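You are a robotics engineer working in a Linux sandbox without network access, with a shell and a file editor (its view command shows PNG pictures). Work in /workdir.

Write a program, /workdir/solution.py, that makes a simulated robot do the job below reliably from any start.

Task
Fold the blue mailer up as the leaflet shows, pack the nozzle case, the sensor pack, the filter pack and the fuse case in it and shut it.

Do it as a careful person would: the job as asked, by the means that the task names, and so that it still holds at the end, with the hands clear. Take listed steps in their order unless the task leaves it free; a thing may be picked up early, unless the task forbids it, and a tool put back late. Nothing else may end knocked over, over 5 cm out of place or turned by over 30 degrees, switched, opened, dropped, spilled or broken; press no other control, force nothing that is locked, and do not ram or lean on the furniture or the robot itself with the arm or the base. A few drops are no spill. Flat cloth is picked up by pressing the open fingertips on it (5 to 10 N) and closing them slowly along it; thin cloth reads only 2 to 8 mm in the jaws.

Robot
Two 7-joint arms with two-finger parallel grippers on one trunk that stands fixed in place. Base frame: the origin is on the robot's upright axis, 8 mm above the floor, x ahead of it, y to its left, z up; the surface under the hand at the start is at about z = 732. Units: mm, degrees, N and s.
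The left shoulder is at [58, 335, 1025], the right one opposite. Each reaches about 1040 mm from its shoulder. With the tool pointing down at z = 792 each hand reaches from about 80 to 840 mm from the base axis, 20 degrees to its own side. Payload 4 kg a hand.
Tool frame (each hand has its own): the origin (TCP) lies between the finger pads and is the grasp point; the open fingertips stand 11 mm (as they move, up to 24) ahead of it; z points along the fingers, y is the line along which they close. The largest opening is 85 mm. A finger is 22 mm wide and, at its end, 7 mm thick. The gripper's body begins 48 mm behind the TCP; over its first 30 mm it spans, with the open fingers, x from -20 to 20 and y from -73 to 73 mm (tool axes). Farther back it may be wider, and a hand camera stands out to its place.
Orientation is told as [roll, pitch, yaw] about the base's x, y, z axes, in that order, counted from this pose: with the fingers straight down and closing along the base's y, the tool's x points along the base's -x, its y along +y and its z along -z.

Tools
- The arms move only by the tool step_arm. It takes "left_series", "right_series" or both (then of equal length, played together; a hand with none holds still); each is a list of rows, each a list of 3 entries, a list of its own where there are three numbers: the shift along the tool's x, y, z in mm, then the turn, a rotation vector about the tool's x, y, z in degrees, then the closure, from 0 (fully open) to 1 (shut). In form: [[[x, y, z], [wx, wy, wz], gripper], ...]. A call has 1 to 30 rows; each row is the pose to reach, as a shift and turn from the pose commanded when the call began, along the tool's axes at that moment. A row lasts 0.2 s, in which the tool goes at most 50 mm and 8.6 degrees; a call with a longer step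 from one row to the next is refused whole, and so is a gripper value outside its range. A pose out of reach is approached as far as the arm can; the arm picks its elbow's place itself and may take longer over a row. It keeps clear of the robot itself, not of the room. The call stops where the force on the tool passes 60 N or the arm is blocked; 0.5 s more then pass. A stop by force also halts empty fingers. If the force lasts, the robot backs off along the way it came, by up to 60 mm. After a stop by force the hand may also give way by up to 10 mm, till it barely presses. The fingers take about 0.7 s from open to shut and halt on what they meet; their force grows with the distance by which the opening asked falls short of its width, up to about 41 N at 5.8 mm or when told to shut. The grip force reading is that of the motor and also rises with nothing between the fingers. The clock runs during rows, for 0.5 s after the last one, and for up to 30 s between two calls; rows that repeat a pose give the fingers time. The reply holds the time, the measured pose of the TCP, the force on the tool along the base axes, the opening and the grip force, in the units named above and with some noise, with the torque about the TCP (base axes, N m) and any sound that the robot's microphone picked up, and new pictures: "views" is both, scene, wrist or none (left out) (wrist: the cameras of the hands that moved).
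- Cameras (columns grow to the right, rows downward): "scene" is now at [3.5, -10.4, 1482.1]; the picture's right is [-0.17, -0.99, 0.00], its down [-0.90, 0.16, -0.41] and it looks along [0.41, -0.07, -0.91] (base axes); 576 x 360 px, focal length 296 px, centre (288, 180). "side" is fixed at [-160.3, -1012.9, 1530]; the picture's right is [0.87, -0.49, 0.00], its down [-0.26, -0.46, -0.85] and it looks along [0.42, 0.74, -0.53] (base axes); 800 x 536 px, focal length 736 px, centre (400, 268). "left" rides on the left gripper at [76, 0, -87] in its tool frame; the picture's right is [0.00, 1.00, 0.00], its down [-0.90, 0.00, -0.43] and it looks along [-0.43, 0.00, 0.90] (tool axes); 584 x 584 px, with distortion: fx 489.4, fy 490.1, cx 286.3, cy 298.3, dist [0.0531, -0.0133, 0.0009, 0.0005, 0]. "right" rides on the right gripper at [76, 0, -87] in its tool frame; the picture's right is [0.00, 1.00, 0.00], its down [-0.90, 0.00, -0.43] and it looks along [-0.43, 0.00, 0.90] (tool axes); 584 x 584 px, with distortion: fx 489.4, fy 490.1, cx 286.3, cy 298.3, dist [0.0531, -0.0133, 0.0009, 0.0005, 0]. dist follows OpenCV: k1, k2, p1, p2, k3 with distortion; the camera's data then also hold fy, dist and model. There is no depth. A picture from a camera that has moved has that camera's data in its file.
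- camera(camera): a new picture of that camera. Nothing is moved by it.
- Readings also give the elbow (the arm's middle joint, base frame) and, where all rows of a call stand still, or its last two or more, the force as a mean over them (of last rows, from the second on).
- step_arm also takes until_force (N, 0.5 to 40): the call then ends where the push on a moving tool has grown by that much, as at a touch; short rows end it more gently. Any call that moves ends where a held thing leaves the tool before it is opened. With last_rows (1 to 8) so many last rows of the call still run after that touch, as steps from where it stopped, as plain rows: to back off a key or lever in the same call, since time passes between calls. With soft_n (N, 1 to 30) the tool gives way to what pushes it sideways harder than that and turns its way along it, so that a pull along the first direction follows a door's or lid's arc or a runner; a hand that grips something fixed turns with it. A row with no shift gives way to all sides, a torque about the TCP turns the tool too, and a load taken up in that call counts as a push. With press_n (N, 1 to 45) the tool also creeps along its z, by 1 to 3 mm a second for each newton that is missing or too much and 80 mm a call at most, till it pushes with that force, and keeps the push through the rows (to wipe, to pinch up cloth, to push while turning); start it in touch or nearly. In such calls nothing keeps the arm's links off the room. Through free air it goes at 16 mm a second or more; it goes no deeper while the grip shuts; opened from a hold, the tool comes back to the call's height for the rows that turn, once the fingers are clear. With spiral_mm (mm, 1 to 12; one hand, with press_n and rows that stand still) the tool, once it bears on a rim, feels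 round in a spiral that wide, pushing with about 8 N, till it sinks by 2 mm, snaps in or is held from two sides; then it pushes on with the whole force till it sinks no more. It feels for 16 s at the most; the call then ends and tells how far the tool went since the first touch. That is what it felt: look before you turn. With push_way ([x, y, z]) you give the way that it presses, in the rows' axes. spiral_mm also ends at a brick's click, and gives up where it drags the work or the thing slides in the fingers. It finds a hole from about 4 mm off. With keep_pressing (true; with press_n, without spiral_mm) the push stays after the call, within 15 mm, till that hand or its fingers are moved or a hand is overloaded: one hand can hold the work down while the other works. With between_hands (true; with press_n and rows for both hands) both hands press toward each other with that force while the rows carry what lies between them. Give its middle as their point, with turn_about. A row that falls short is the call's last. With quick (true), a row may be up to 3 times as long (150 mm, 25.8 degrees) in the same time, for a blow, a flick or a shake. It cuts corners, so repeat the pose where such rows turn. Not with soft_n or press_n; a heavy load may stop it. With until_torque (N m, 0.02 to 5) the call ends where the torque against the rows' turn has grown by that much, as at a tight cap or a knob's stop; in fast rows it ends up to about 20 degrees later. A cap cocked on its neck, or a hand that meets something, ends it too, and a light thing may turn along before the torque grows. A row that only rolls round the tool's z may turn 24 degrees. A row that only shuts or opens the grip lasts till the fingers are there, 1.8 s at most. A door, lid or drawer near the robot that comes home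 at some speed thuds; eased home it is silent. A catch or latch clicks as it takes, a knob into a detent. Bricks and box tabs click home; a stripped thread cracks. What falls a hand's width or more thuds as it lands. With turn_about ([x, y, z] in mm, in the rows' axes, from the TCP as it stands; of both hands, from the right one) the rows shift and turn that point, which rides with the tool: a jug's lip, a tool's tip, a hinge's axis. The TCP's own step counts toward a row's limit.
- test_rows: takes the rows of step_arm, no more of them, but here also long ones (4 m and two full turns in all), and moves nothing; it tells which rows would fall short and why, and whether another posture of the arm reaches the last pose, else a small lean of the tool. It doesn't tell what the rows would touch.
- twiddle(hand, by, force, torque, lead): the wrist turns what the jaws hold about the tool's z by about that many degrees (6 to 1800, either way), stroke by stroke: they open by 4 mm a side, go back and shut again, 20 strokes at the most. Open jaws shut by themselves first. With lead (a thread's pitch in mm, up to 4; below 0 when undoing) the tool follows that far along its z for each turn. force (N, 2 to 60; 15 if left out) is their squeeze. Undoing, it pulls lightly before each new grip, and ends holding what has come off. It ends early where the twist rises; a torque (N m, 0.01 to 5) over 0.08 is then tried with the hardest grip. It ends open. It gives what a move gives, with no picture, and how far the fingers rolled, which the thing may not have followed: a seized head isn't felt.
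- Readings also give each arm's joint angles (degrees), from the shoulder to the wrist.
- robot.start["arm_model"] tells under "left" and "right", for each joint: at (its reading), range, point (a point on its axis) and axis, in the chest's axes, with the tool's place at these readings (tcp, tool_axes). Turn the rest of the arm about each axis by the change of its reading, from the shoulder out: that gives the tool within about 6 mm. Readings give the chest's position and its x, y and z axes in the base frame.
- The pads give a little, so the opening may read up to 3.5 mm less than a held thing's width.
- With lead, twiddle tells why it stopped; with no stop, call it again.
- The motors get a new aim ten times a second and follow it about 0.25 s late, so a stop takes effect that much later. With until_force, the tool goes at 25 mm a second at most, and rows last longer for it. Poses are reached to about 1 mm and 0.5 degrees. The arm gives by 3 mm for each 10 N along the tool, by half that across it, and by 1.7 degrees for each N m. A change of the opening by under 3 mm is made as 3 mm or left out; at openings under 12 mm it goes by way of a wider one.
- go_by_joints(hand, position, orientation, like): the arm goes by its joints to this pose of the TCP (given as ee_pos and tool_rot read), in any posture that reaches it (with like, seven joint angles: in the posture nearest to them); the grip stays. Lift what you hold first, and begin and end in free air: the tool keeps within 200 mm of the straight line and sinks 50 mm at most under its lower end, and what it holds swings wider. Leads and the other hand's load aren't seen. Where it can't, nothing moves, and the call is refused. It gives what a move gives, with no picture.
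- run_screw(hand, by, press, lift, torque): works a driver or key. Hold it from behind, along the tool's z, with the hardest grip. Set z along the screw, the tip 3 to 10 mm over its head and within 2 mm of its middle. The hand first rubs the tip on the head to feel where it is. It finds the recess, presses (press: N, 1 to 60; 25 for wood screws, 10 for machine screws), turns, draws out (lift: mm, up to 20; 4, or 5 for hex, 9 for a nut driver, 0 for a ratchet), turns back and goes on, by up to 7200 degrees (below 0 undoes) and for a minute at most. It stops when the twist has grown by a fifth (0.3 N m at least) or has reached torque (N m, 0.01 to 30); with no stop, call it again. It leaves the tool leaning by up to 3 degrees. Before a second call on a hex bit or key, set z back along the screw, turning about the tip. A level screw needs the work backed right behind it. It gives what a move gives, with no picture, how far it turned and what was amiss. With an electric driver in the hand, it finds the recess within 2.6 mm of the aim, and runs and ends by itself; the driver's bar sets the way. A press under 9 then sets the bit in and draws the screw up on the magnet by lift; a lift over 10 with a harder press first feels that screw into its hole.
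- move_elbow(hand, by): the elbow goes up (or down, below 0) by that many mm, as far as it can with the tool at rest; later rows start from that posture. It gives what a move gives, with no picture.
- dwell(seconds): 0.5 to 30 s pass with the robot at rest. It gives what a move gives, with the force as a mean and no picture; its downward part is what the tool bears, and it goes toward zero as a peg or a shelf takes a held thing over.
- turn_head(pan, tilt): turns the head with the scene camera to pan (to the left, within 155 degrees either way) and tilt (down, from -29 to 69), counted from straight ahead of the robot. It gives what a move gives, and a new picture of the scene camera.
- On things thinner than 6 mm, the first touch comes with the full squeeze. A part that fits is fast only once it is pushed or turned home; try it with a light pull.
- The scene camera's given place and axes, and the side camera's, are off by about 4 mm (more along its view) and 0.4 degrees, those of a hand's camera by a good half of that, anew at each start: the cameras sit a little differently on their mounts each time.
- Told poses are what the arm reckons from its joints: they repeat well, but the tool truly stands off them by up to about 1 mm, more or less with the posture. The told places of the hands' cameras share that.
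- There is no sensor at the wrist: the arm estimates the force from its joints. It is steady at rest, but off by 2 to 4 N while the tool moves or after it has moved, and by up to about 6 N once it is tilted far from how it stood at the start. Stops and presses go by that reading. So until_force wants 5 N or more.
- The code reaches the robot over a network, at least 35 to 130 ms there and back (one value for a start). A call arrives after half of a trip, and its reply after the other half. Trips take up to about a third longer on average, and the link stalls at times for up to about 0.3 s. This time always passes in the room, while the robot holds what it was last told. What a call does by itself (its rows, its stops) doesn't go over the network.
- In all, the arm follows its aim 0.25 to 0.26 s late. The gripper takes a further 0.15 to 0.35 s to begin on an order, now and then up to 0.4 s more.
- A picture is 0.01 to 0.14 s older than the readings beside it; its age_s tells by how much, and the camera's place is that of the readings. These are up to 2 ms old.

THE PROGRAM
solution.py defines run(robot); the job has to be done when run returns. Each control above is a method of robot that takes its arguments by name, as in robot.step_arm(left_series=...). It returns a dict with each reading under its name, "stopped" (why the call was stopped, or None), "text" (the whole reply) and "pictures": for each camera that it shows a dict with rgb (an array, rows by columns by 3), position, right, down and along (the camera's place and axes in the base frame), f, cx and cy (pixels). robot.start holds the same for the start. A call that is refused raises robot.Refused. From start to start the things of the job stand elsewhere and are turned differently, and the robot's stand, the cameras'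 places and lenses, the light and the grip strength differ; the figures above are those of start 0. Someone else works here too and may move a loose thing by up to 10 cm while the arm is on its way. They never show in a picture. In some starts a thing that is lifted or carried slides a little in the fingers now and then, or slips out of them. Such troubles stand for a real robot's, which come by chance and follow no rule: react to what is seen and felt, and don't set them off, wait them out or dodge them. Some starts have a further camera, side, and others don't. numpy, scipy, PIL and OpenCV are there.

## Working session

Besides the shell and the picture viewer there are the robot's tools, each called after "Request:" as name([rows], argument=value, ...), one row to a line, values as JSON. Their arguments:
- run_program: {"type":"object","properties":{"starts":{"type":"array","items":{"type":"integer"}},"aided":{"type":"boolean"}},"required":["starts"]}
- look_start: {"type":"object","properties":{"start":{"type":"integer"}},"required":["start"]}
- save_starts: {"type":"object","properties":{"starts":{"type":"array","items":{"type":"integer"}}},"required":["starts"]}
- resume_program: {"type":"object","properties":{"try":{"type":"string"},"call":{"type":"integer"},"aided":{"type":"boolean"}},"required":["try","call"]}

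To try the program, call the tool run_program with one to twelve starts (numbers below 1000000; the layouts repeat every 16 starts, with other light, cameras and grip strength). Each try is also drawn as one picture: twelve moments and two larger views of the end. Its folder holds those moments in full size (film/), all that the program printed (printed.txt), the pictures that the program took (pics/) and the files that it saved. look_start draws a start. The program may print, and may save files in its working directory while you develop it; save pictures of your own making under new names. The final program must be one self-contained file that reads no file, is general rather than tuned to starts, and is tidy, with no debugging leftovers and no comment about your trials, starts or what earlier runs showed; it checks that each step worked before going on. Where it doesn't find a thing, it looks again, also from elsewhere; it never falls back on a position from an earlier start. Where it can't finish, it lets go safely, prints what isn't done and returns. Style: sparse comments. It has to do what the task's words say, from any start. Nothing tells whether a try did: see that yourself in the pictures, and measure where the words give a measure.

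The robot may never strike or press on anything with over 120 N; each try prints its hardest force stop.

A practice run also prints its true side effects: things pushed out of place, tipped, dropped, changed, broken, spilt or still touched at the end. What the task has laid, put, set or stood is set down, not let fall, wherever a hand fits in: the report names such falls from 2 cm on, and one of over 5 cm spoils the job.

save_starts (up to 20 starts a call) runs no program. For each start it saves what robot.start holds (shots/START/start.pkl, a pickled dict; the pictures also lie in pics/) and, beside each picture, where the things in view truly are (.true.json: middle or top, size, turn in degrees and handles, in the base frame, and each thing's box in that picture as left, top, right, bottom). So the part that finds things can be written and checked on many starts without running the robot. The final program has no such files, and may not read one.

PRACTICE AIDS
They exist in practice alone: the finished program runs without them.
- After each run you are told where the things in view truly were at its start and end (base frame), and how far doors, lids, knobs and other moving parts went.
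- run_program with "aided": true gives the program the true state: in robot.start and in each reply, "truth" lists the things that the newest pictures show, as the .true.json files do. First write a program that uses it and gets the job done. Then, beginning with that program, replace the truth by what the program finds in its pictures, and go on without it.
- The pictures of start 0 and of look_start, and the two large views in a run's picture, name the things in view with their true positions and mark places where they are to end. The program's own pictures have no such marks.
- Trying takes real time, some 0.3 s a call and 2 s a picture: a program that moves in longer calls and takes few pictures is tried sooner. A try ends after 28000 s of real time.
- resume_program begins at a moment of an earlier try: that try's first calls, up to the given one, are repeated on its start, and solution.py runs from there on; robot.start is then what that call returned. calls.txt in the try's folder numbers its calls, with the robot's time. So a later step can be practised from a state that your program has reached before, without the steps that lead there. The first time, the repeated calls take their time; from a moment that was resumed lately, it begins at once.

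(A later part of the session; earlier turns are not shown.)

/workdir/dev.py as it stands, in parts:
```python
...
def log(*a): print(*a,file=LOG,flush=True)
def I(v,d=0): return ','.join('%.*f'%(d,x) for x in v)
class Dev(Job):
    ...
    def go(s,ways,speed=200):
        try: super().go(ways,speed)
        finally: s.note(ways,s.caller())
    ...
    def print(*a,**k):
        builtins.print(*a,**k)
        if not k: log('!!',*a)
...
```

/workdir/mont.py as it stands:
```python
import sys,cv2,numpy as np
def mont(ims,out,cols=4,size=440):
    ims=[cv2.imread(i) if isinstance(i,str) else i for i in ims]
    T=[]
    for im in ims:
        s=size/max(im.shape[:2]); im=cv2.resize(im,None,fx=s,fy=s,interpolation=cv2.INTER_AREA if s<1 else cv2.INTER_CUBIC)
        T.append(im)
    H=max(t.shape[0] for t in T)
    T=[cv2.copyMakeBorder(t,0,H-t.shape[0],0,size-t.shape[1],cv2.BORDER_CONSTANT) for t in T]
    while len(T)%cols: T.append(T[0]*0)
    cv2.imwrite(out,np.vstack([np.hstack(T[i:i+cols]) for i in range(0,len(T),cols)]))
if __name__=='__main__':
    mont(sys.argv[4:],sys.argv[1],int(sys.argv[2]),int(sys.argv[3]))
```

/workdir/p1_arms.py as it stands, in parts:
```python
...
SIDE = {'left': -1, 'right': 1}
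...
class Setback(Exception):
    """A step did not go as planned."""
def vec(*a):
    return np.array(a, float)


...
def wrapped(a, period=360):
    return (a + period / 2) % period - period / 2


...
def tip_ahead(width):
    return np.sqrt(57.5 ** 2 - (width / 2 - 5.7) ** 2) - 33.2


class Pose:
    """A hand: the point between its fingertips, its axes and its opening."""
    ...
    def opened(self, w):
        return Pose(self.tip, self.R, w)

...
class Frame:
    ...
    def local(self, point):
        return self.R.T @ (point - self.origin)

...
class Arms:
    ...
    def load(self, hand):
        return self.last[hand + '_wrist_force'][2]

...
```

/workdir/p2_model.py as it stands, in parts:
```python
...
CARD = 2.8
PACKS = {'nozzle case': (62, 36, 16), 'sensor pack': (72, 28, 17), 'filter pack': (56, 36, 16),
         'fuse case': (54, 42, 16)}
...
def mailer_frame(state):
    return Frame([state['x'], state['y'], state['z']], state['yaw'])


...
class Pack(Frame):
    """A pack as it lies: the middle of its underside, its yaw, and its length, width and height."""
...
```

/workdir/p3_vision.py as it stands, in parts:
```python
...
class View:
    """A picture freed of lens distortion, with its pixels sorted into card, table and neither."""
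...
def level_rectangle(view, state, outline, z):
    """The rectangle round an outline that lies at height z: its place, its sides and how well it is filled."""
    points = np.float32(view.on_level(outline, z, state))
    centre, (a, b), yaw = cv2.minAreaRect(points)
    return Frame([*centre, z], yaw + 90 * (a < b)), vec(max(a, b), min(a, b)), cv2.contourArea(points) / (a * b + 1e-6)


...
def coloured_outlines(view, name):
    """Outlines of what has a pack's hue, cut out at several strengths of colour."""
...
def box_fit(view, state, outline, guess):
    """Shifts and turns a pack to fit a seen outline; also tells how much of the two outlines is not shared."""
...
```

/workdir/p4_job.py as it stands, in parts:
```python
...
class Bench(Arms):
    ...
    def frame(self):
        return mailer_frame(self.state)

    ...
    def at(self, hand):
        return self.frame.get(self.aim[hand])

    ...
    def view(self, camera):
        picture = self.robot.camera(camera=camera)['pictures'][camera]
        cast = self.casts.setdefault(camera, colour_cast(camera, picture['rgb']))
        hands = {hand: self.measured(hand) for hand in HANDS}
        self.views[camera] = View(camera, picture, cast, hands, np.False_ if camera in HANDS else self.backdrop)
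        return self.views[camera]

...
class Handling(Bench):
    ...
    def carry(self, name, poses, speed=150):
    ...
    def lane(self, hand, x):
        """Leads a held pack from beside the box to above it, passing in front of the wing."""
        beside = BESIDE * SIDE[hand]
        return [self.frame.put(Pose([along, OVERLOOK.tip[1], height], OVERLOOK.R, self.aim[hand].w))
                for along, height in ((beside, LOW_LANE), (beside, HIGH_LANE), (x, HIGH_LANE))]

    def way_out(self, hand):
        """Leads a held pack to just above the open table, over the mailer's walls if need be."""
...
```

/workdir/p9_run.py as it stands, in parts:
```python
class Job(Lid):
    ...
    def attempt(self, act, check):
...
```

```bash
cd /workdir && P=runs/095_start124/pics; python3 mont.py v/a.png 4 340 $P/209_left.png $P/210_right.png $P/224_left.png $P/225_right.png; cat dev.py b.sh keep/exp_out.py; cat p2_model.py
```

```text
# ---- dev
import pickle, os, json, sys, time
CFG=json.load(open('/workdir/cfg.json'))
NAMES={'front wall':'front','back wall':'back','lid':'lid','tuck flap':'flap'}
for _h in HANDS: NAMES.update({_h+' outer wall':_h+' outer',_h+' wall top':_h+' top',_h+' inner wall':_h+' inner',_h+' front ear':_h+' front ear',_h+' back ear':_h+' back ear',_h+' lid wing':_h+' wing'})
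def short(n): return ''.join(w[0].upper() if w in HANDS else w[0] for w in n.split()) if ' ' in n else n
class Spy:
    def __init__(s,robot,n): s.r,s.n,s.start,s.Refused,s.T,s.fresh=robot,n,robot.start,robot.Refused,{},{}; s.eat(robot.start)
    def eat(s,o):
        s.fresh={t['name'].replace('blue mailer ',''):t for t in o.get('truth') or []}
        for n in ('blue mailer',*PACKS):
            if n in s.fresh and n in s.T and np.linalg.norm(vec(*s.fresh[n]['centre'])-s.T[n]['centre'])>12: log('    ~~',s.n,n,I(s.T[n]['centre']),'->',I(s.fresh[n]['centre']),'tilt',s.fresh[n]['tilt'])
        s.T.update(s.fresh)
    def __getattr__(s,k):
        def f(**kw):
            o=getattr(s.r,k)(**kw); s.n+=1; s.eat(o)
            if k!='camera':
                for l in o['text'].split('\n'):
                    if not (l.startswith(('left_','right_','clock','chest','head pan','camera','picture')) or 'joints allow' in l or 'stops so far' in l or 'hardest press' in l or not l.strip()): log('    >>',s.n,l[:230])
            return o
        return f
LOG=open('log.txt','w')
def log(*a): print(*a,file=LOG,flush=True)
def I(v,d=0): return ','.join('%.*f'%(d,x) for x in v)
class Dev(Job):
    def angs(s): return ' '.join('%s=%.0f'%(short(NAMES[n]),v['now']) for n,v in sorted(s.robot.fresh.items()) if 'now' in v and abs(v['now'])>.6)
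    def caller(s):
        f=sys._getframe(2); o=[]
        while f and f.f_code.co_name not in('attempt','run','<lambda>'):
            if f.f_code.co_name not in('move','go'): o.append("%s:%d"%(f.f_code.co_name,f.f_lineno-f.f_code.co_firstlineno))
            f=f.f_back
        return o[0]
    def note(s,hands,tag):
        o='%d t%.0f %s'%(s.robot.n,s.last['clock'],tag); F=s.frame
        for h in hands: m=s.measured(h); o+=' |%s %s w%.1f F%s'%(h[0],I(F.local(m.tip),1),m.w,I(F.R.T@s.last[h+'_wrist_force']))
        m=s.robot.fresh.get('blue mailer')
        if m: o+=' M%s y%.0f%s'%(I(F.local(vec(*m['centre']))[:2]),wrapped(m['yaw']-F.yaw),' TILT%d'%m['tilt'] if m['tilt'] else '')
        log(o,s.angs())
        for h in hands:
            if np.hypot(*s.last[h+'_elbow'][:2])<230: log('    >> ELBOW',s.robot.n,h,I(s.last[h+'_elbow']))
    def go(s,ways,speed=200):
        try: super().go(ways,speed)
        finally: s.note(ways,s.caller())
    def wait(s,t): super().wait(t); s.note(HANDS,'wait'); log('  joints',*[I(s.last[h+'_joint angles'])+' e'+I(s.last[h+'_elbow']) for h in HANDS])
    def go_home(s,h): j=I(s.last[h+'_joint angles']); super().go_home(h); log('  HOME',h,j,'->',I(s.last[h+'_joint angles']))
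    def stand_by(s): super().stand_by(); log('  joints',*[I(s.last[h+'_joint angles']) for h in HANDS])
    def look(s,*a,**k):
        before=dict(s.state); t0=time.process_time()
        try: return super().look(*a,**k)
        finally:
            T=s.robot.T; m=T.get('blue mailer'); F=s.frame
            log('  LOOK',s.robot.n,I(F.origin,1),'%.1f'%F.yaw,'err %s %.1f'%(I(F.local(vec(*m['centre']))-Z*1.4,1),wrapped(m['yaw']-F.yaw)) if m else '','mis',I([misfit(v,s.state) for v in s.views.values()],3),
                ' '.join('%s=%.0f/%.0f'%(short(k),s.state[k],T.get(n,{}).get('now',np.nan)) for n,k in NAMES.items() if abs(s.state[k])>1 or abs(T.get(n,{}).get('now',0))>1),'%.1fs'%(time.process_time()-t0))
            os.makedirs('looks',exist_ok=True); pickle.dump((before,s.state,s.casts,T),open('looks/%03d.pkl'%s.robot.n,'wb'))
    def packs_in(s,view,wanted=()):
        r=super().packs_in(view,wanted); T=s.robot.T
        if wanted or len(r)<4-len(s.packed): log('  SEE',s.robot.n,view.camera[0],*['%s %s e%s'%(n[:3],I(p.origin[:2]),I(p.origin[:2]-T[n]['centre'][:2]) if n in T else '') for n,p in r.items()],*['MISSED '+n for n in wanted if n not in r])
        return r
    def slide(s,hand,name):
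        r=super().slide(hand,name); m=s.measured(hand); t=s.robot.T.get(name)
        log('  SLIDE %.1f'%r,*([I((vec(*t['centre'])-m.tip)@m.R,1),'tilt',t['tilt']] if t else [])); return r
def run(robot):
    global print
    import builtins
    def print(*a,**k):
        builtins.print(*a,**k)
        if not k: log('!!',*a)
    saved=pickle.load(open('/workdir/'+CFG['resume'],'rb')) if robot.start['clock']>1 else None
    job=Dev(Spy(robot,saved['n'] if saved else 0))
    def enc(v):
        if isinstance(v,Pack): return ('Pack',v.origin,v.yaw,v.size)
        if isinstance(v,Frame): return ('Frame',v.origin,v.yaw)
        if isinstance(v,Pose): return ('Pose',v.tip,v.R,v.w)
        return {k:enc(x) for k,x in v.items()} if isinstance(v,dict) else v
    def dec(v):
        if isinstance(v,tuple) and v and isinstance(v[0],str) and v[0] in('Frame','Pose','Pack'): return globals()[v[0]](*v[1:])
        return {k:dec(x) for k,x in v.items()} if isinstance(v,dict) else v
    if saved: job.__dict__.update(dec(saved['job'])); job.robot.T={**saved['T'],**job.robot.T}
    def save(i): log('== SAVED %d call %d'%(i,job.robot.n)); pickle.dump(dict(i=i,n=job.robot.n,T=job.robot.T,job=enc({k:v for k,v in job.__dict__.items() if k not in('robot','last','views') and not callable(v)})),open('cp%d.pkl'%i,'wb'))
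    if os.path.exists('/workdir/exp.py'): exec(open('/workdir/exp.py').read(),{**globals(),'job':job,'s':job,'save':save}); return
    done=[]
    for i,(what,step,check) in enumerate(job.steps()):
        if saved and i<saved['i']+CFG.get('shift',0): continue
        if i>0:
            Arms.wait(job,.5); log('== CHECKPOINT %d call %d: %s'%(i,job.robot.n,what))
            pickle.dump(dict(i=i,n=job.robot.n,T=job.robot.T,job=enc({k:v for k,v in job.__dict__.items() if k not in('robot','last','views')})),open('cp%d.pkl'%i,'wb'))
        if i>=CFG.get('stop',99): break
        n=[0]
        def counted(): n[0]+=1; return step()
        ok=job.attempt(counted,check); done.append('%d:%d@%d'%(i,n[0],job.robot.n+1))
        if not ok: print('FAILED',what); break
    else:
        Arms.wait(job,.5); pickle.dump(dict(i=i+1,n=job.robot.n,T=job.robot.T,job=enc({k:v for k,v in job.__dict__.items() if k not in('robot','last','views')})),open('cp%d.pkl'%(i+1),'wb'))
    print('tries',*done)
#!/bin/bash
# usage: b.sh [stop] [resume checkpoint]
cd /workdir; echo "{\"stop\": ${1:-99}, \"resume\": \"$2\", \"shift\": ${3:-0}}" > cfg.json
cat p[1-9]*.py dev.py > solution.py; python3 -m py_compile solution.py
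s.inspect()
for n in ('filter pack','nozzle case','fuse case'):
    log('== OUT',n)
    def out():
        h,g=s.pick(n); s.set_aside(n,g)
    s.guarded(out); s.inspect()
    print(n,s.attempt(partial(s.pack,'fuse case'),partial(s.is_packed,'fuse case')))
print(s.attempt(s.shut,s.is_shut))


# The mailer's frame: origin under the middle of its base, x along its length, y towards the lid.
CARD = 2.8
PACKS = {'nozzle case': (62, 36, 16), 'sensor pack': (72, 28, 17), 'filter pack': (56, 36, 16),
         'fuse case': (54, 42, 16)}
PACK_HUES = {'nozzle case': (22, 8), 'sensor pack': (49, 8), 'filter pack': (140, 25), 'fuse case': (0, 10)}
LABEL_MARGIN = 6.5
BOX_MIDDLE = (4, 4)
# Where each pack is set down in the box, and whether it is gripped by its ends.
SPOTS = {'nozzle case': ((-41, 4), False), 'sensor pack': ((42, 4), False), 'filter pack': ((4, 26), True),
         'fuse case': ((4, -17), True)}


def both_halves(points):
    return points + [(-x, y) for x, y in points]


def blank_panels():
    """Each panel's parent, a point on its crease, the way it runs from there and its flat outline."""
    panels = {
        'base': (None, (0, 0), Y, both_halves([(98, -56.5), (98, 56.5)])),
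        'front': ('base', (0, -56.5), -Y, both_halves([(95, -113.5), (95, -56.5)])),
        'back': ('base', (0, 56.5), Y, both_halves([(95, 56.5), (95, 113.5)])),
        'lid': ('back', (0, 113.5), Y, both_halves([(87, 113.5), (87, 222.8)])),
        'flap': ('lid', (0, 222.8), Y, both_halves([(83, 222.8), (83, 257), (77, 268), (66, 274)])),
    }
    for hand, side in SIDE.items():
        for part, parent, outline in (
                ('outer', 'base', [(98, -58.5), (155.6, -58.5), (155.6, 58.5), (98, 58.5)]),
                ('top', hand + ' outer', [(155.6, -54.5), (162.2, -54.5), (162.2, 54.5), (155.6, 54.5)]),
                ('inner', hand + ' top', [(162.2, -54.5), (217.8, -51), (217.8, 51), (162.2, 54.5)]),
                ('front ear', 'front', [(95, -112.5), (123, -110.5), (148, -95), (148, -59), (95, -59)]),
                ('back ear', 'back', [(95, 112.5), (123, 110.5), (148, 95), (148, 59), (95, 59)]),
                ('wing', 'lid', [(87, 116), (94, 116.5), (103, 121), (113, 129.5), (123, 142.5), (135.2, 163.5),
                                 (135.2, 200), (87, 217.5)])):
            panels[f'{hand} {part}'] = (parent, (outline[0][0] * side, 0), X * side,
                                        [(x * side, y) for x, y in outline])
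    return panels


PANELS = blank_panels()
EARS = [name for name in PANELS if 'ear' in name]
CORNERS = {name: np.array([(x, y, z) for x, y in panel[3] for z in (0, CARD)]) for name, panel in PANELS.items()}


def mailer_frame(state):
    return Frame([state['x'], state['y'], state['z']], state['yaw'])


def panel_corners(state):
    """The corners of every panel in the base frame, for the mailer's place and crease angles."""
    frame = mailer_frame(state)
    placed = {None: (frame.R, frame.origin)}
    for name, (parent, crease, out, _) in PANELS.items():
        R, origin = placed[parent]
        pivot, bent = vec(*crease, CARD / 2), R @ turn((out[1], -out[0], 0), state[name])
        placed[name] = bent, origin + (R - bent) @ pivot
    return [CORNERS[name] @ placed[name][0].T + placed[name][1] for name in PANELS]


class Pack(Frame):
    """A pack as it lies: the middle of its underside, its yaw, and its length, width and height."""

    def __init__(self, origin, yaw, size):
        super().__init__(origin, yaw)
        self.size = vec(*size)

    def corners(self):
        return np.vstack([rectangle(self, *self.size[:2], z) for z in (0, self.size[2])])


def rectangle(place, length, width, z=0):
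    return np.array([place.at(i * length / 2, j * width / 2, z) for i, j in ((1, 1), (1, -1), (-1, -1), (-1, 1))])


def edge_points(solids):
    """Points along the edges and diagonals of solids that are given by their corners."""
    ends = np.array([pair for corners in solids for pair in itertools.combinations(corners, 2)]).reshape(-1, 2, 3)
    return np.linspace(ends[:, 0], ends[:, 1], 30).reshape(-1, 3)


def finger_blocks(w):
    """One finger as blocks, by their low and high corners: across the pad, outwards, and back from the tip."""
    pad = w / 2
    return [((-11, pad, 0), (11, pad + 7, 38)), ((-7, pad, 6), (7, pad + 12.5, 44)),
            ((-14, pad, 44), (14, pad + 31, 60))]


def finger_corners(pose):
    return [pose.tip + np.array(list(itertools.product(*zip(*block)))) * (1, sign, -1) @ pose.R.T
            for block in finger_blocks(pose.w) for sign in (1, -1)]


def clearance(pose, solids):
    """How far a gripper stays from some solids."""
    points = (edge_points(solids) - pose.tip) @ pose.R * (1, 1, -1)
    points[:, 1] = np.abs(points[:, 1])
    blocks = finger_blocks(pose.w) + [((-19, 0, 60), (19, 60 + 0.15 * pose.w, 105)), ((-58, 0, 95), (90, 40, 330))]
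    return min(np.linalg.norm(points - np.clip(points, low, high), axis=1).min(initial=99) for low, high in blocks)


class Crease:
    """A hinge through point; its panel runs along out when flat and folds towards up."""

    def __init__(self, point, out, up=Z):
        self.point, self.out, self.up = np.array(point, float), out, up

    def along(self, angle):
        return cosd(angle) * self.out + sind(angle) * self.up

    def behind(self, angle):
        return self.along(angle - 90)

    def face(self, angle, radius):
        return self.point + radius * self.along(angle) + 1.3 * self.behind(angle)

    def finger(self, corner, slope):
        """Shut fingers that rise at slope from their leading corner, with the camera behind them."""
        x, z = self.behind(slope), -self.along(slope)
        return Pose(corner + 11 * x, np.array([x, np.cross(z, x), z]).T, 0)
```

View /workdir/v/a.png

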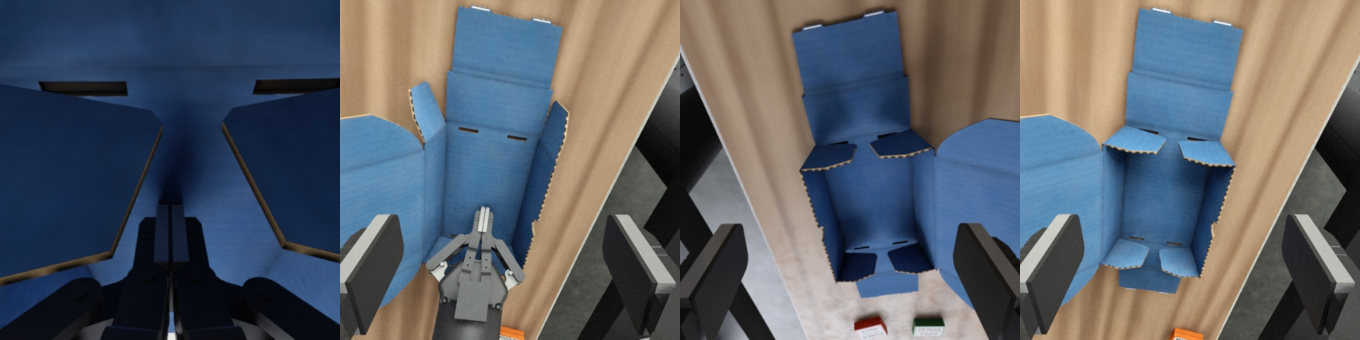

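```bash
cd /workdir && P=runs/095_start124/pics; python3 mont.py v/a.png 4 300 $P/262_left.png $P/263_right.png $P/302_left.png $P/303_right.png; grep -v "joints\|LOOK" runs/094_start15/log.txt | cut -c1-130 | head -60
```

```text
415 t659 stand_by:2 |l -161.6,-6.0,229.2 w84.8 F1,1,0 |r 158.5,-13.5,229.5 w85.0 F0,1,-1 M-0,-0 y-0 Li=88 Lw=88 Lo=90 Lt=91 Rfe=90
== OUT filter pack
420 t668 travel:4 |r 3.2,31.2,228.5 w85.0 F-0,1,-0 M-0,-0 y-0 back=90 Lfe=90 Li=88 Lw=88 Lo=90 Lt=91 lid=-29 Rw=90 Rt=93 flap=52
  SEE 421 r fil 486,-1 e-1,-0 fus 444,-2 e0,-0 noz 461,60 e-1,0 sen 464,-61 e-0,-0
422 t670 travel:4 |r 2.8,30.9,228.6 w85.0 F-1,1,-0 M-0,-0 y-0 back=90 Lfe=90 Li=88 Lw=88 Lo=90 Lt=91 lid=-29 Rw=90 Rt=93 flap=52
  SEE 423 r fil 486,-0 e-1,1 fus 444,-2 e0,0 noz 461,61 e-1,1 sen 464,-61 e-0,0
424 t671 travel:4 |r 2.8,30.9,228.5 w85.0 F-1,1,-0 M-0,-0 y-0 back=90 Lfe=90 Li=88 Lw=88 Lo=90 Lt=91 lid=-29 Rw=90 Rt=93 flap=52
  SEE 425 r fil 486,-0 e-1,1 fus 444,-2 e0,0 noz 461,61 e-1,1 sen 463,-61 e-1,0
426 t672 travel:4 |r 2.8,30.9,228.6 w85.0 F-1,1,0 M-0,-0 y-0 back=90 Lfe=90 Li=88 Lw=88 Lo=90 Lt=91 lid=-29 Rw=90 Rt=93 flap=52
  SEE 427 r fus 444,-2 e0,0 fil 486,-1 e-1,0 noz 461,61 e-1,1 sen 464,-61 e-0,0
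428 t674 travel:4 |r 2.8,30.9,228.6 w85.0 F-0,1,0 M-0,-0 y-0 back=90 Lfe=90 Li=88 Lw=88 Lo=90 Lt=91 lid=-29 Rw=90 Rt=93 flap=52
  SEE 429 r fus 444,-2 e-0,0 fil 486,-1 e-1,0 noz 461,61 e-1,1 sen 463,-61 e-1,0
430 t675 travel:4 |r 2.8,30.9,228.6 w85.0 F-1,1,0 M-0,-0 y-0 back=90 Lfe=90 Li=88 Lw=88 Lo=90 Lt=91 lid=-29 Rw=90 Rt=93 flap=52
  SEE 431 r fus 444,-2 e0,0 fil 486,-1 e-1,0 noz 461,61 e-1,1 sen 463,-61 e-1,0
432 t676 travel:4 |r 2.8,30.9,228.6 w85.0 F-0,1,0 M-0,-0 y-0 back=90 Lfe=90 Li=88 Lw=88 Lo=90 Lt=91 lid=-29 Rw=90 Rt=93 flap=52
  SEE 433 r fus 444,-2 e0,0 fil 486,-1 e-1,0 noz 461,61 e-1,1 sen 464,-61 e-0,0
434 t678 travel:4 |r 2.7,30.9,228.6 w85.0 F-0,1,0 M-0,-0 y-0 back=90 Lfe=90 Li=88 Lw=88 Lo=90 Lt=91 lid=-29 Rw=90 Rt=93 flap=52
  SEE 435 r fus 444,-2 e0,0 fil 486,-1 e-1,0 noz 461,61 e-1,1 sen 463,-61 e-1,0
436 t679 travel:4 |r 2.8,30.9,228.6 w85.0 F-1,1,0 M-0,-0 y-0 back=90 Lfe=90 Li=88 Lw=88 Lo=90 Lt=91 lid=-29 Rw=90 Rt=93 flap=52
  SEE 437 r fus 444,-2 e0,0 fil 486,-1 e-1,0 noz 461,61 e-1,1 sen 463,-61 e-1,0
438 t680 travel:4 |r 2.8,30.9,228.6 w85.0 F-0,1,0 M-0,-0 y-0 back=90 Lfe=90 Li=88 Lw=88 Lo=90 Lt=91 lid=-29 Rw=90 Rt=93 flap=52
  SEE 439 r fus 444,-2 e0,0 fil 486,-1 e-1,0 noz 461,61 e-1,1 sen 463,-61 e-1,0
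!! Setback: the fingers cannot get at the filter pack
440 t682 withdraw:10 |l -161.8,-5.0,229.3 w84.8 F-0,2,-0 M-0,-0 y-0 back=90 Lfe=90 Li=88 Lw=88 Lo=90 Lt=91 lid=-29 Rw=90 Rt=93 fla
441 t684 withdraw:10 |r 2.5,30.6,228.2 w85.0 F-0,1,-0 M-0,-0 y-0 back=90 Lfe=90 Li=88 Lw=88 Lo=90 Lt=91 lid=-29 Rw=90 Rt=93 flap=5
443 t692 stand_by:2 |l -161.6,-6.0,229.2 w84.8 F-1,0,-1 |r 158.9,-13.7,228.9 w85.0 F-0,-1,-1 M-0,-0 y-0 Li=88 Lw=88 Lo=90 Lt=91 Rf
447 t694 stand_by:2 |l -161.5,-6.0,229.2 w84.8 F-0,0,-1 |r 158.8,-13.8,229.0 w85.0 F-1,-1,-1 M-0,-0 y-0 Li=88 Lw=88 Lo=90 Lt=91 Rf
!! filter pack True
== OUT nozzle case
451 t701 travel:4 |l -53.6,0.6,230.4 w84.8 F0,0,-1 M-0,-0 y-0 Lbe=90 Lfe=90 Li=88 Lw=88 Lo=90 Lt=91 lid=-29 Rw=90 Rt=93 flap=52
  SEE 452 l fil 487,-1 e-0,0 fus 444,-2 e0,-0 noz 461,61 e-1,1
453 t704 pull_clear:12 |l -53.1,0.4,25.6 w0.0 F0,-0,1 M-0,-0 y-0 back=90 front=90 Lbe=90 Lfe=90 Li=88 Lw=88 Lo=90 Lt=91 lid=-29 Ri
454 t705 press:2 |l -53.4,0.1,22.3 w0.0 F-1,-0,0 M-0,-0 y-0 back=90 front=90 Lbe=90 Lfe=90 Li=88 Lw=88 Lo=90 Lt=91 lid=-29 Ri=86
455 t706 press:6 |l -53.4,0.4,18.9 w0.0 F-1,-3,11 M-0,-0 y-0 back=90 front=90 Lbe=90 Lfe=90 Li=88 Lw=88 Lo=90 Lt=91 lid=-29 Ri=86
    ~~ 456 nozzle case 462,60,753 -> 447,23,753 tilt 0
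    ~~ 456 filter pack 487,-1,753 -> 485,-21,753 tilt 0
    ~~ 456 fuse case 444,-2,753 -> 441,-22,753 tilt 0
456 t708 pull_clear:14 |l -17.1,-14.9,19.0 w0.0 F-1,0,10 M-0,-0 y-0 back=90 front=90 Lbe=90 Lfe=90 Li=88 Lo=90 Lt=91 Rfe=90 Ri=86 
457 t709 pull_clear:15 |l -17.8,-17.0,104.0 w0.0 F-0,-1,-0 M-0,-0 y-0 back=90 front=90 Lfe=90 Li=88 Lw=88 Lo=90 Lt=91 lid=-29 Rt=9
458 t711 pull_clear:17 |l -17.9,-16.2,103.2 w85.0 F0,-0,-0 M-0,-0 y-0 back=90 front=90 Lbe=90 Lfe=90 Li=88 Lw=88 Lo=90 Lt=91 lid=-
  SEE 462 l fil 486,-20 e1,1 fus 441,-21 e-0,1 noz 446,25 e0,1
463 t715 travel:4 |l -25.4,-14.2,230.1 w85.0 F0,-1,-0 M2,-0 y-0 front=90 Li=88 Lw=88 Lt=91 lid=-29 Ri=86 Rw=90 Ro=90 Rt=93 flap=52
  SEE 464 l fil 486,-22 e1,-1 noz 447,23 e1,-1 fus 442,-23 e1,-1 sen 464,-66 e1,-1
465 t718 pull_clear:12 |l -25.7,-14.2,24.9 w0.0 F-0,0,1 M2,-0 y-0 back=90 front=90 Lbe=90 Lfe=90 Li=88 Lw=88 Lo=90 Lt=91 lid=-29 R
466 t719 press:2 |l -25.5,-14.1,22.8 w0.0 F1,0,0 M2,-0 y-0 back=90 front=90 Lbe=90 Lfe=90 Li=88 Lw=88 Lo=90 Lt=91 lid=-29 Ri=86
467 t720 press:6 |l -25.8,-13.9,18.9 w0.0 F-2,-2,11 M2,-0 y-0 back=90 front=90 Lbe=90 Lfe=90 Li=88 Lo=90 Lt=91 lid=-29 Ri=86 Rt=93
    ~~ 468 nozzle case 446,24,753 -> 434,57,753 tilt 0
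468 t722 pull_clear:14 |l -60.3,-25.2,18.9 w0.0 F3,2,9 M2,-1 y-0 back=90 front=90 Lbe=90 Lfe=90 Li=88 Lw=88 Lo=90 Lt=91 lid=-29 Ri
469 t724 pull_clear:15 |l -61.7,-28.1,104.3 w0.0 F1,-0,-1 M1,-1 y-0 back=90 front=90 Lbe=90 Lfe=90 Li=88 Lw=88 Lo=90 Lt=91 lid=-29
470 t726 pull_clear:17 |l -62.1,-28.2,104.2 w85.0 F-0,-0,-0 M1,-1 y-0 back=90 front=90 Lbe=90 Lfe=90 Li=88 Lw=88 Lo=90 Lt=91 lid=-
  SEE 474 l fus 441,-22 e1,-1 MISSED nozzle case
475 t730 travel:4 |l -50.0,-23.0,106.4 w85.0 F0,0,-1 M1,-1 y-0 back=90 front=90 Lbe=90 Lfe=90 Li=88 Lw=88 Lo=90 Lt=91 lid=-29 flap
  SEE 476 l noz 434,60 e0,2
477 t732 travel:4 |l -55.2,-23.6,40.9 w78.3 F0,-0,-1 M1,-1 y-0 back=90 front=90 Lbe=90 Lfe=90 Li=88 Lw=88 Lo=90 Lt=91 lid=-29 Ri=8
  SEE 478 l noz 434,60 e-0,2
479 t734 travel:4 |l -55.9,-23.0,31.2 w78.3 F1,-2,-0 M1,-1 y-0 back=90 front=90 Lbe=90 Lfe=90 Li=88 Lw=88 Lo=90 Lt=91 lid=-29 Ri=8
480 t735 pick:22 |l -56.0,-23.8,6.9 w78.8 F-0,-1,0 M1,-1 y-0 back=90 front=90 Lbe=90 Lfe=90 Li=88 Lw=88 Lo=90 Lt=91 lid=-29 Ri=86
481 t737 pick:23 |l -55.1,-23.3,9.5 w65.5 F1,-2,2 M2,2 y-0 back=90 front=91 Lbe=90 Lfe=90 Li=88 Lw=88 Lo=90 Lt=91 lid=-29 Ri=86
!! Setback: the fingers have missed the nozzle case
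482 t738 withdraw:10 |r 160.6,-13.8,229.2 w85.0 F-0,0,-1 M2,2 y-0 back=90 front=91 Lbe=90 Lfe=90 Li=88 Lw=88 Lo=90 Lt=91 lid=-29 R
```

View /workdir/v/a.png

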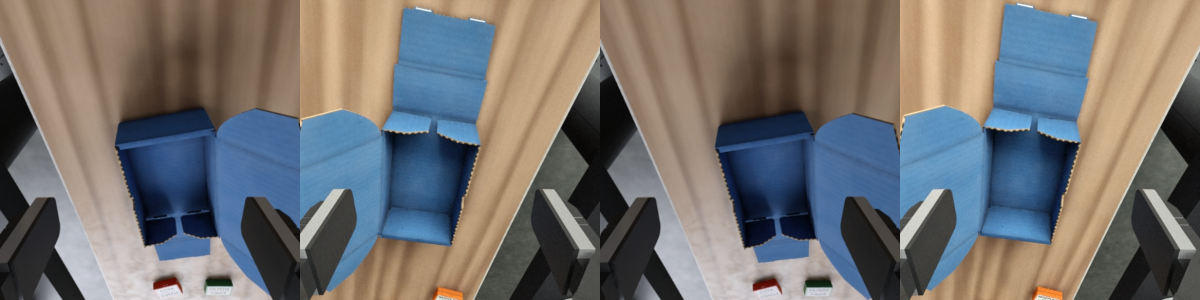

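```bash
cd /workdir && cat p[1-9]*.py > keep/solution_tablefix.py; grep -h "left the tool" runs/0{81,91,92,95}_*/printed.txt | cut -c1-50; grep CHECKPOINT runs/074_start15/log.txt | tail -6
cat > keep/exp_drop.py <<'EOF'
plans=json.load(open('/workdir/drops.json')); drops=plans.pop(0); json.dump(plans,open('/workdir/drops.json','w'))
log('DROPS',drops)
real=s.lower_in
def lower_in(name,hand,width):
    if name in drops:
        x=drops.pop(name)*SIDE[hand]
        s.carry(name,s.way_out(hand)+s.lane(hand,x),200)
        s.carrier=None
        s.go({hand:[s.aim[hand].opened(width+7)]*4+s.lane(hand,x-30*SIDE[hand])[-1:]})
        s.packs[name]=Pack([*s.aim[hand].tip[:2],s.state['z']],s.packs[name].yaw,s.packs[name].size)
        s.view(hand); t=s.robot.T[name]
        print('dropped',name,I(s.frame.local(vec(*t['centre']))),'tilt',t['tilt'],'yaw %d'%wrapped(t['yaw']-s.frame.yaw,180))
        raise Setback('staged slip')
    real(name,hand,width)
s.lower_in=lower_in
for n in PACKS:
    if n not in s.packed and not s.attempt(partial(s.pack,n),partial(s.is_packed,n)): print('FAILED',n); break
else: print('shut',s.attempt(s.shut,s.is_shut))
EOF
cp keep/exp_drop.py exp.py; echo '[{"nozzle case":90,"sensor pack":70,"filter pack":40}]' > drops.json; ./b.sh 99 runs/074_start15/cp10.pkl
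```

```text
Setback: stopped in row 7 (right hand): the held t
Setback: stopped in row 5 (left hand): the held th
Setback: stopped in row 22 (right hand): the held 
Setback: stopped in row 5 (right hand): the held t
Setback: stopped in row 16 (left hand): the held t
Setback: stopped in row 23 (left hand): the held t
Setback: stopped in row 7 (right hand): the held t
Setback: stopped in row 7 (left hand): the held th
Setback: stopped in row 5 (left hand): the held th
Setback: stopped in row 8 (left hand): the held th
Setback: stopped in row 8 (left hand): the held th
Setback: stopped in row 16 (right hand): the held 
Setback: stopped in row 6 (left hand): the held th
== CHECKPOINT 9 call 274: bend the flap
== CHECKPOINT 10 call 292: pack the nozzle case
== CHECKPOINT 11 call 320: pack the sensor pack
== CHECKPOINT 12 call 356: pack the filter pack
== CHECKPOINT 13 call 385: pack the fuse case
== CHECKPOINT 14 call 414: shut the lid
```

Request:
resume_program(try="074_start15", call=292, aided=true)

```text
start 15: the program ran to its end; ended at 4549 s after 2037 calls; force stops 0; side effects: spare nozzles was dropped, not set down; nozzle case was let fall 5 cm into its place; picture: runs/102_start15/film.png
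truly, at the start (base frame, mm): blue mailer middle [530.0, -27.0, 744.0], turned -130.0 degrees; nozzle case middle [427.0, 334.0, 750.0], turned -32.0 degrees; blue mailer inside top [533.0, -30.0, 745.0], turned -130.0 degrees; sensor pack middle [428.0, 240.0, 751.0], turned -134.0 degrees; filter pack middle [462.0, -331.0, 750.0], turned 120.0 degrees; fuse case middle [665.0, -325.0, 750.0], turned -69.0 degrees; blue mailer right back ear middle [516.0, -172.0, 744.0], turned to 0.0 degrees (shut 90.0, open 0.0); blue mailer right lid wing middle [589.0, -219.0, 744.0], turned to 0.0 degrees (shut 90.0, open 0.0); blue mailer right inner wall middle [406.0, -172.0, 744.0], turned to 0.0 degrees (shut 90.0, open 0.0); blue mailer right wall top middle [427.0, -148.0, 744.0], turned to 0.0 degrees (shut 90.0, open 0.0); blue mailer right outer wall middle [447.0, -124.0, 744.0], turned to -0.0 degrees (shut 90.0, open 0.0); blue mailer back wall middle [594.0, -82.0, 744.0], turned to -0.0 degrees (shut 90.0, open 0.0); blue mailer left front ear middle [544.0, 118.0, 744.0], turned to -0.0 degrees (shut 90.0, open 0.0); blue mailer lid middle [658.0, -136.0, 744.0], turned to -0.0 degrees (shut 90.0, open 0.0); blue mailer right front ear middle [388.0, -64.0, 744.0], turned to -0.0 degrees (shut 90.0, open 0.0); blue mailer front wall middle [465.0, 28.0, 744.0], turned to 0.0 degrees (shut 90.0, open 0.0)
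truly, at the end (base frame, mm): blue mailer middle [460.0, 0.0, 744.0], turned -89.0 degrees; nozzle case middle [449.0, 71.0, 763.0], turned -176.0 degrees; blue mailer inside top [464.0, 0.0, 745.0], turned -89.0 degrees; sensor pack middle [540.0, 320.0, 751.0], turned -105.0 degrees; filter pack middle [462.0, -331.0, 750.0], turned 120.0 degrees; fuse case middle [665.0, -325.0, 750.0], turned -69.0 degrees; blue mailer right lid wing middle [528.0, -85.0, 860.0], turned to 90.2 degrees (shut 90.0, open 0.0); blue mailer left lid wing middle [525.0, 89.0, 860.0], turned to 88.4 degrees (shut 90.0, open 0.0); blue mailer right wall top middle [462.0, -95.0, 800.0], turned to 92.9 degrees (shut 90.0, open 0.0); blue mailer left wall top middle [459.0, 96.0, 801.0], turned to 91.4 degrees (shut 90.0, open 0.0); blue mailer tuck flap middle [562.0, 2.0, 919.0], turned to 51.6 degrees (shut 90.0, open 0.0); blue mailer right outer wall middle [462.0, -98.0, 772.0], turned to 89.5 degrees (shut 90.0, open 0.0); blue mailer right inner wall middle [462.0, -91.0, 772.0], turned to 86.4 degrees (shut 90.0, open 0.0); blue mailer left outer wall middle [459.0, 99.0, 772.0], turned to 89.5 degrees (shut 90.0, open 0.0); blue mailer right front ear middle [430.0, -95.0, 771.0], turned to 89.5 degrees (shut 90.0, open 0.0); blue mailer left inner wall middle [459.0, 92.0, 772.0], turned to 87.9 degrees (shut 90.0, open 0.0)
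truly, parts that move: blue mailer right back ear turns from 90 (shut) to 0 (open) degrees: 0 at the start, -41.8 to 160.6 on the way, 89.5 at the end; blue mailer right lid wing turns from 90 (shut) to 0 (open) degrees: 0 at the start, 0 to 158.4 on the way, 90.2 at the end; blue mailer right inner wall turns from 90 (shut) to 0 (open) degrees: 0 at the start, 0 to 108.9 on the way, 86.4 at the end; blue mailer right wall top turns from 90 (shut) to 0 (open) degrees: 0 at the start, 0 to 98.6 on the way, 92.9 at the end; blue mailer right outer wall turns from 90 (shut) to 0 (open) degrees: -0 at the start, -0 to 90.5 on the way, 89.5 at the end; blue mailer back wall turns from 90 (shut) to 0 (open) degrees: -0 at the start, -0 to 150.5 on the way, 89.5 at the end; blue mailer left front ear turns from 90 (shut) to 0 (open) degrees: -0 at the start, -19.8 to 159.9 on the way, 89.5 at the end; blue mailer lid turns from 90 (shut) to 0 (open) degrees: -0 at the start, -59 to 23.6 on the way, -29.2 at the end
dropped nozzle case -71,-10,21 tilt 90 yaw -87
Setback: staged slip
Setback: the fingers cannot get at the nozzle case
Setback: the fingers cannot get at the nozzle case
Setback: the fingers cannot get at the nozzle case
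Setback: the fingers cannot get at the nozzle case
Setback: the fingers cannot get at the nozzle case
Setback: the fingers cannot get at the nozzle case
Setback: the fingers cannot get at the nozzle case
FAILED nozzle case
```

```bash
cd /workdir; cat > l5.sh <<'EOF'
#!/bin/bash
# usage: l5.sh run from count
grep -v "joints\|LOOK\|stand_by\|withdraw" runs/$1*/log.txt | sed -E 's/ [A-Za-z]+=-?[0-9]+//g' | cut -c1-120 | tail -n +${2:-1} | head -${3:-50}
EOF
chmod +x l5.sh; ./l5.sh 102 10 42
```

```text
300 t511 carry:3 |l -90.6,-19.4,79.1 w35.9 F1,0,-1 M0,-0 y-0
    ~~ 301 nozzle case 439,91,823 -> 449,71,763 tilt 90
301 t513 lower_in:5 |l -60.2,-19.8,77.7 w33.2 F1,0,0 M0,-0 y-0
!! dropped nozzle case -71,-10,21 tilt 90 yaw -87
!! Setback: staged slip
  SEE 309 s fil 462,-332 e-0,-1 sen 537,320 e-3,0
311 t536 travel:4 |l -55.8,-20.2,230.9 w84.4 F-0,-1,-0 M0,-0 y-0
  SEE 312 l MISSED nozzle case
318 t546 travel:4 |l -162.1,-6.4,230.3 w84.4 F0,0,-1 M0,-0 y-0
  SEE 319 l MISSED nozzle case
321 t555 travel:4 |l -0.4,-19.1,110.2 w84.4 F1,-0,-0 M0,-0 y-0
  SEE 322 l MISSED nozzle case
324 t564 travel:4 |l -237.6,84.3,269.3 w84.4 F1,-1,-2 M0,-0 y-0
  SEE 325 l MISSED nozzle case
326 t570 travel:4 |l -250.5,-56.0,269.2 w84.4 F1,-0,-1 M0,-0 y-0
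  SEE 327 l sen 541,321 e1,1 MISSED nozzle case
328 t572 travel:4 |l -277.9,105.1,269.5 w84.4 F1,-1,0 M0,-0 y-0
  SEE 329 l sen 540,321 e0,1 MISSED nozzle case
330 t574 travel:4 |l -237.8,84.8,269.6 w84.4 F1,-1,-1 M0,-0 y-0
  SEE 331 l sen 539,321 e-1,1 MISSED nozzle case
332 t576 travel:4 |l -460.2,8.0,268.9 w84.4 F0,-0,0 M0,-0 y-0
  SEE 333 l MISSED nozzle case
334 t582 travel:4 |l -161.7,-6.4,229.4 w84.4 F2,-1,0 M0,-0 y-0
335 t583 travel:4 |r 158.7,-12.7,229.4 w85.0 F-0,1,-0 M0,-0 y-0
  SEE 336 r noz 449,68 e-0,-3
337 t584 travel:4 |r 158.7,-12.7,229.4 w85.0 F-0,1,-0 M0,-0 y-0
339 t593 travel:4 |l -63.9,-10.5,230.1 w84.4 F-1,-1,-1 M0,-0 y-0
  SEE 340 l MISSED nozzle case
346 t603 travel:4 |l -162.1,-6.0,229.8 w84.4 F-0,1,1 M0,-0 y-0
  SEE 347 l MISSED nozzle case
349 t611 travel:4 |l -0.5,-19.3,110.1 w84.4 F-1,0,-0 M0,-0 y-0
  SEE 350 l MISSED nozzle case
352 t620 travel:4 |l -239.2,84.4,270.3 w84.4 F2,-1,0 M0,-0 y-0
  SEE 353 l MISSED nozzle case
354 t626 travel:4 |l -250.8,-55.7,270.1 w84.4 F0,0,-1 M0,-0 y-0
  SEE 355 l sen 540,321 e0,1 MISSED nozzle case
356 t628 travel:4 |l -278.6,105.3,269.9 w84.4 F-1,-1,-1 M0,-0 y-0
  SEE 357 l sen 540,321 e-0,1 MISSED nozzle case
358 t630 travel:4 |l -238.9,84.5,269.4 w84.4 F0,-0,-0 M0,-0 y-0
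  SEE 359 l sen 539,320 e-1,-0 MISSED nozzle case
360 t633 travel:4 |l -459.0,8.4,269.5 w84.4 F1,0,-0 M0,-0 y-0
  SEE 361 l MISSED nozzle case
```

```bash
cd /workdir && P=runs/102_start15/pics; ls $P | grep png | grep -v scene | head -24 | tr '\n' ' '; cp runs/102_start15/looks/$(ls runs/102_start15/looks | sort -n | sed -n 2p) v/l102.pkl; python3 - <<'EOF'
import glob,json,subprocess
fs=sorted(glob.glob('/workdir/runs/102_start15/pics/*t.png'),key=lambda f:int(f.split('/')[-1].split('_')[0]))[:26]
for f in fs: print(f[-13:],json.load(open(f[:-4]+'.json'))['position'],end='; ')
EOF
```

```text
1003_left.png 1004_right.png 1006_left.png 1009_left.png 1012_left.png 1014_left.png 1016_left.png 1018_left.png 1020_left.png 1023_right.png 1027_left.png 1031_left.png 1032_right.png 1034_left.png 1037_left.png 1040_left.png 1042_left.png 1044_left.png 1046_left.png 1048_left.png 1051_right.png 1055_left.png 1059_left.png 1060_right.png /337_left.png [491.0, 294.5, 945.7]; /339_left.png [490.3, 293.9, 890.4]; /345_left.png [363.3, 58.1, 930.4]; /352_left.png [463.6, 249.9, 1059.0]; 353_right.png [464.8, -246.2, 1057.9]; /356_left.png [363.4, 55.2, 1071.0]; /360_left.png [463.5, 249.9, 1059.6]; 361_right.png [464.8, -246.2, 1057.9]; /363_left.png [463.6, 249.8, 1059.6]; /366_left.png [365.2, -1.8, 950.5]; /369_left.png [502.4, 315.5, 1102.8]; /371_left.png [399.2, 173.9, 1109.7]; /373_left.png [560.0, 204.3, 1110.2]; /376_left.png [504.0, 163.5, 1102.8]; /378_left.png [459.7, 385.6, 1109.9]; 381_right.png [464.8, -246.2, 1057.9]; /385_left.png [373.4, 63.6, 1070.8]; /389_left.png [463.4, 249.8, 1058.9]; 390_right.png [464.8, -246.2, 1057.9]; /392_left.png [463.6, 249.7, 1058.9]; /395_left.png [364.7, -0.8, 950.2]; /398_left.png [502.6, 316.7, 1103.5]; /400_left.png [399.4, 174.3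, 1110.7]; /402_left.png [560.6, 204.5, 1110.6]; /404_left.png [503.6, 164.5, 1103.0]; /406_left.png [459.9, 383.5, 1110.3]; 
```

```bash
cd /workdir && P=runs/102_start15/pics; python3 mont.py v/a.png 3 420 $P/356_left.png $P/366_left.png $P/381_right.png
```

```text
(no output)
```

View /workdir/v/a.png

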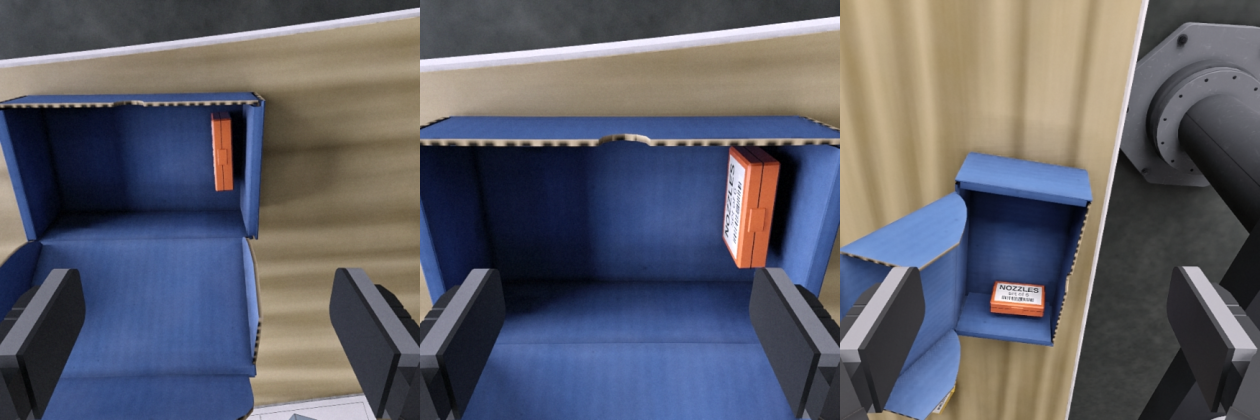

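```bash
cd /workdir && cat > t5.py <<'EOF'
from tm import *
import pickle
def load(run,f,l=None):
    n=int(f.split('_')[0]); L=sorted(glob.glob('runs/%s/looks/*'%run),key=lambda f:int(f.split('/')[-1][:-4]))
    _,st,casts,T=pickle.load(open(l or L[0],'rb'))
    p=json.load(open('runs/%s/pics/%s.json'%(run,f))); p['rgb']=cv2.imread('runs/%s/pics/%s.png'%(run,f))[:,:,::-1]; c=f.split('_')[1]
    A=np.array([p['right'],p['down'],p['along']]).T; R=A@np.array([[0,1,0],[-.903,0,-.43],[-.43,0,.903]]); tcp=p['position']-R@vec(76,0,-87)
    return View(c,p,casts[c],{c:Pose(tcp+tip_ahead(85)*R[:,2],R,85)},np.False_),st
if __name__=='__main__':
  ims=[]
  for f in ('356_left','366_left'):
    v,st=load('102_start15',f,'v/l102.pkl'); floor=st['z']+CARD/2; im=np.ascontiguousarray(v.rgb[:,:,::-1])
    for o in coloured_outlines(v,'nozzle case'):
        size=(62,16,36)
        place,sides,_=level_rectangle(v,st,o,floor+18)
        if np.linalg.norm(mailer_frame(st).local(place.origin)[:2]-(-71,-10))<25:
            print(f,sides.round(),cv2.contourArea(o),[round(box_fit(v,st,o,Pack(place.at(0,0,-18),place.yaw+q,size))[0],3) for q in (0,90)])
EOF
python3 t5.py
```

```text
356_left [65. 16.] 2393.5 [np.float64(0.161), np.float64(0.161)]
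356_left [65. 16.] 2393.5 [np.float64(0.161), np.float64(0.161)]
356_left [65. 16.] 2393.5 [np.float64(0.161), np.float64(0.161)]
356_left [65. 16.] 2390.5 [np.float64(0.162), np.float64(0.162)]
356_left [65. 16.] 2372.5 [np.float64(0.168), np.float64(0.168)]
356_left [65. 16.] 2329.5 [np.float64(0.181), np.float64(0.181)]
356_left [65. 16.] 2300.0 [np.float64(0.19), np.float64(0.19)]
356_left [65. 15.] 2234.5 [np.float64(0.211), np.float64(0.211)]
356_left [65. 15.] 2198.5 [np.float64(0.224), np.float64(0.224)]
356_left [64. 14.] 2043.0 [np.float64(0.276), np.float64(0.276)]
356_left [54. 11.] 1397.0 [np.float64(0.503), np.float64(0.503)]
366_left [76. 25.] 8221.0 [np.float64(0.21), np.float64(0.21)]
366_left [76. 25.] 8221.0 [np.float64(0.21), np.float64(0.21)]
366_left [76. 25.] 8221.0 [np.float64(0.21), np.float64(0.21)]
366_left [76. 25.] 8221.0 [np.float64(0.21), np.float64(0.21)]
366_left [77. 25.] 8005.0 [np.float64(0.23), np.float64(0.23)]
366_left [77. 25.] 7935.0 [np.float64(0.237), np.float64(0.237)]
366_left [77. 25.] 7860.5 [np.float64(0.244), np.float64(0.244)]
366_left [77. 25.] 7767.0 [np.float64(0.25), np.float64(0.25)]
366_left [77. 24.] 7271.0 [np.float64(0.292), np.float64(0.292)]
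366_left [75. 22.] 6586.0 [np.float64(0.355), np.float64(0.355)]
366_left [29. 12.] 1247.5 [np.float64(0.82), np.float64(0.82)]
```

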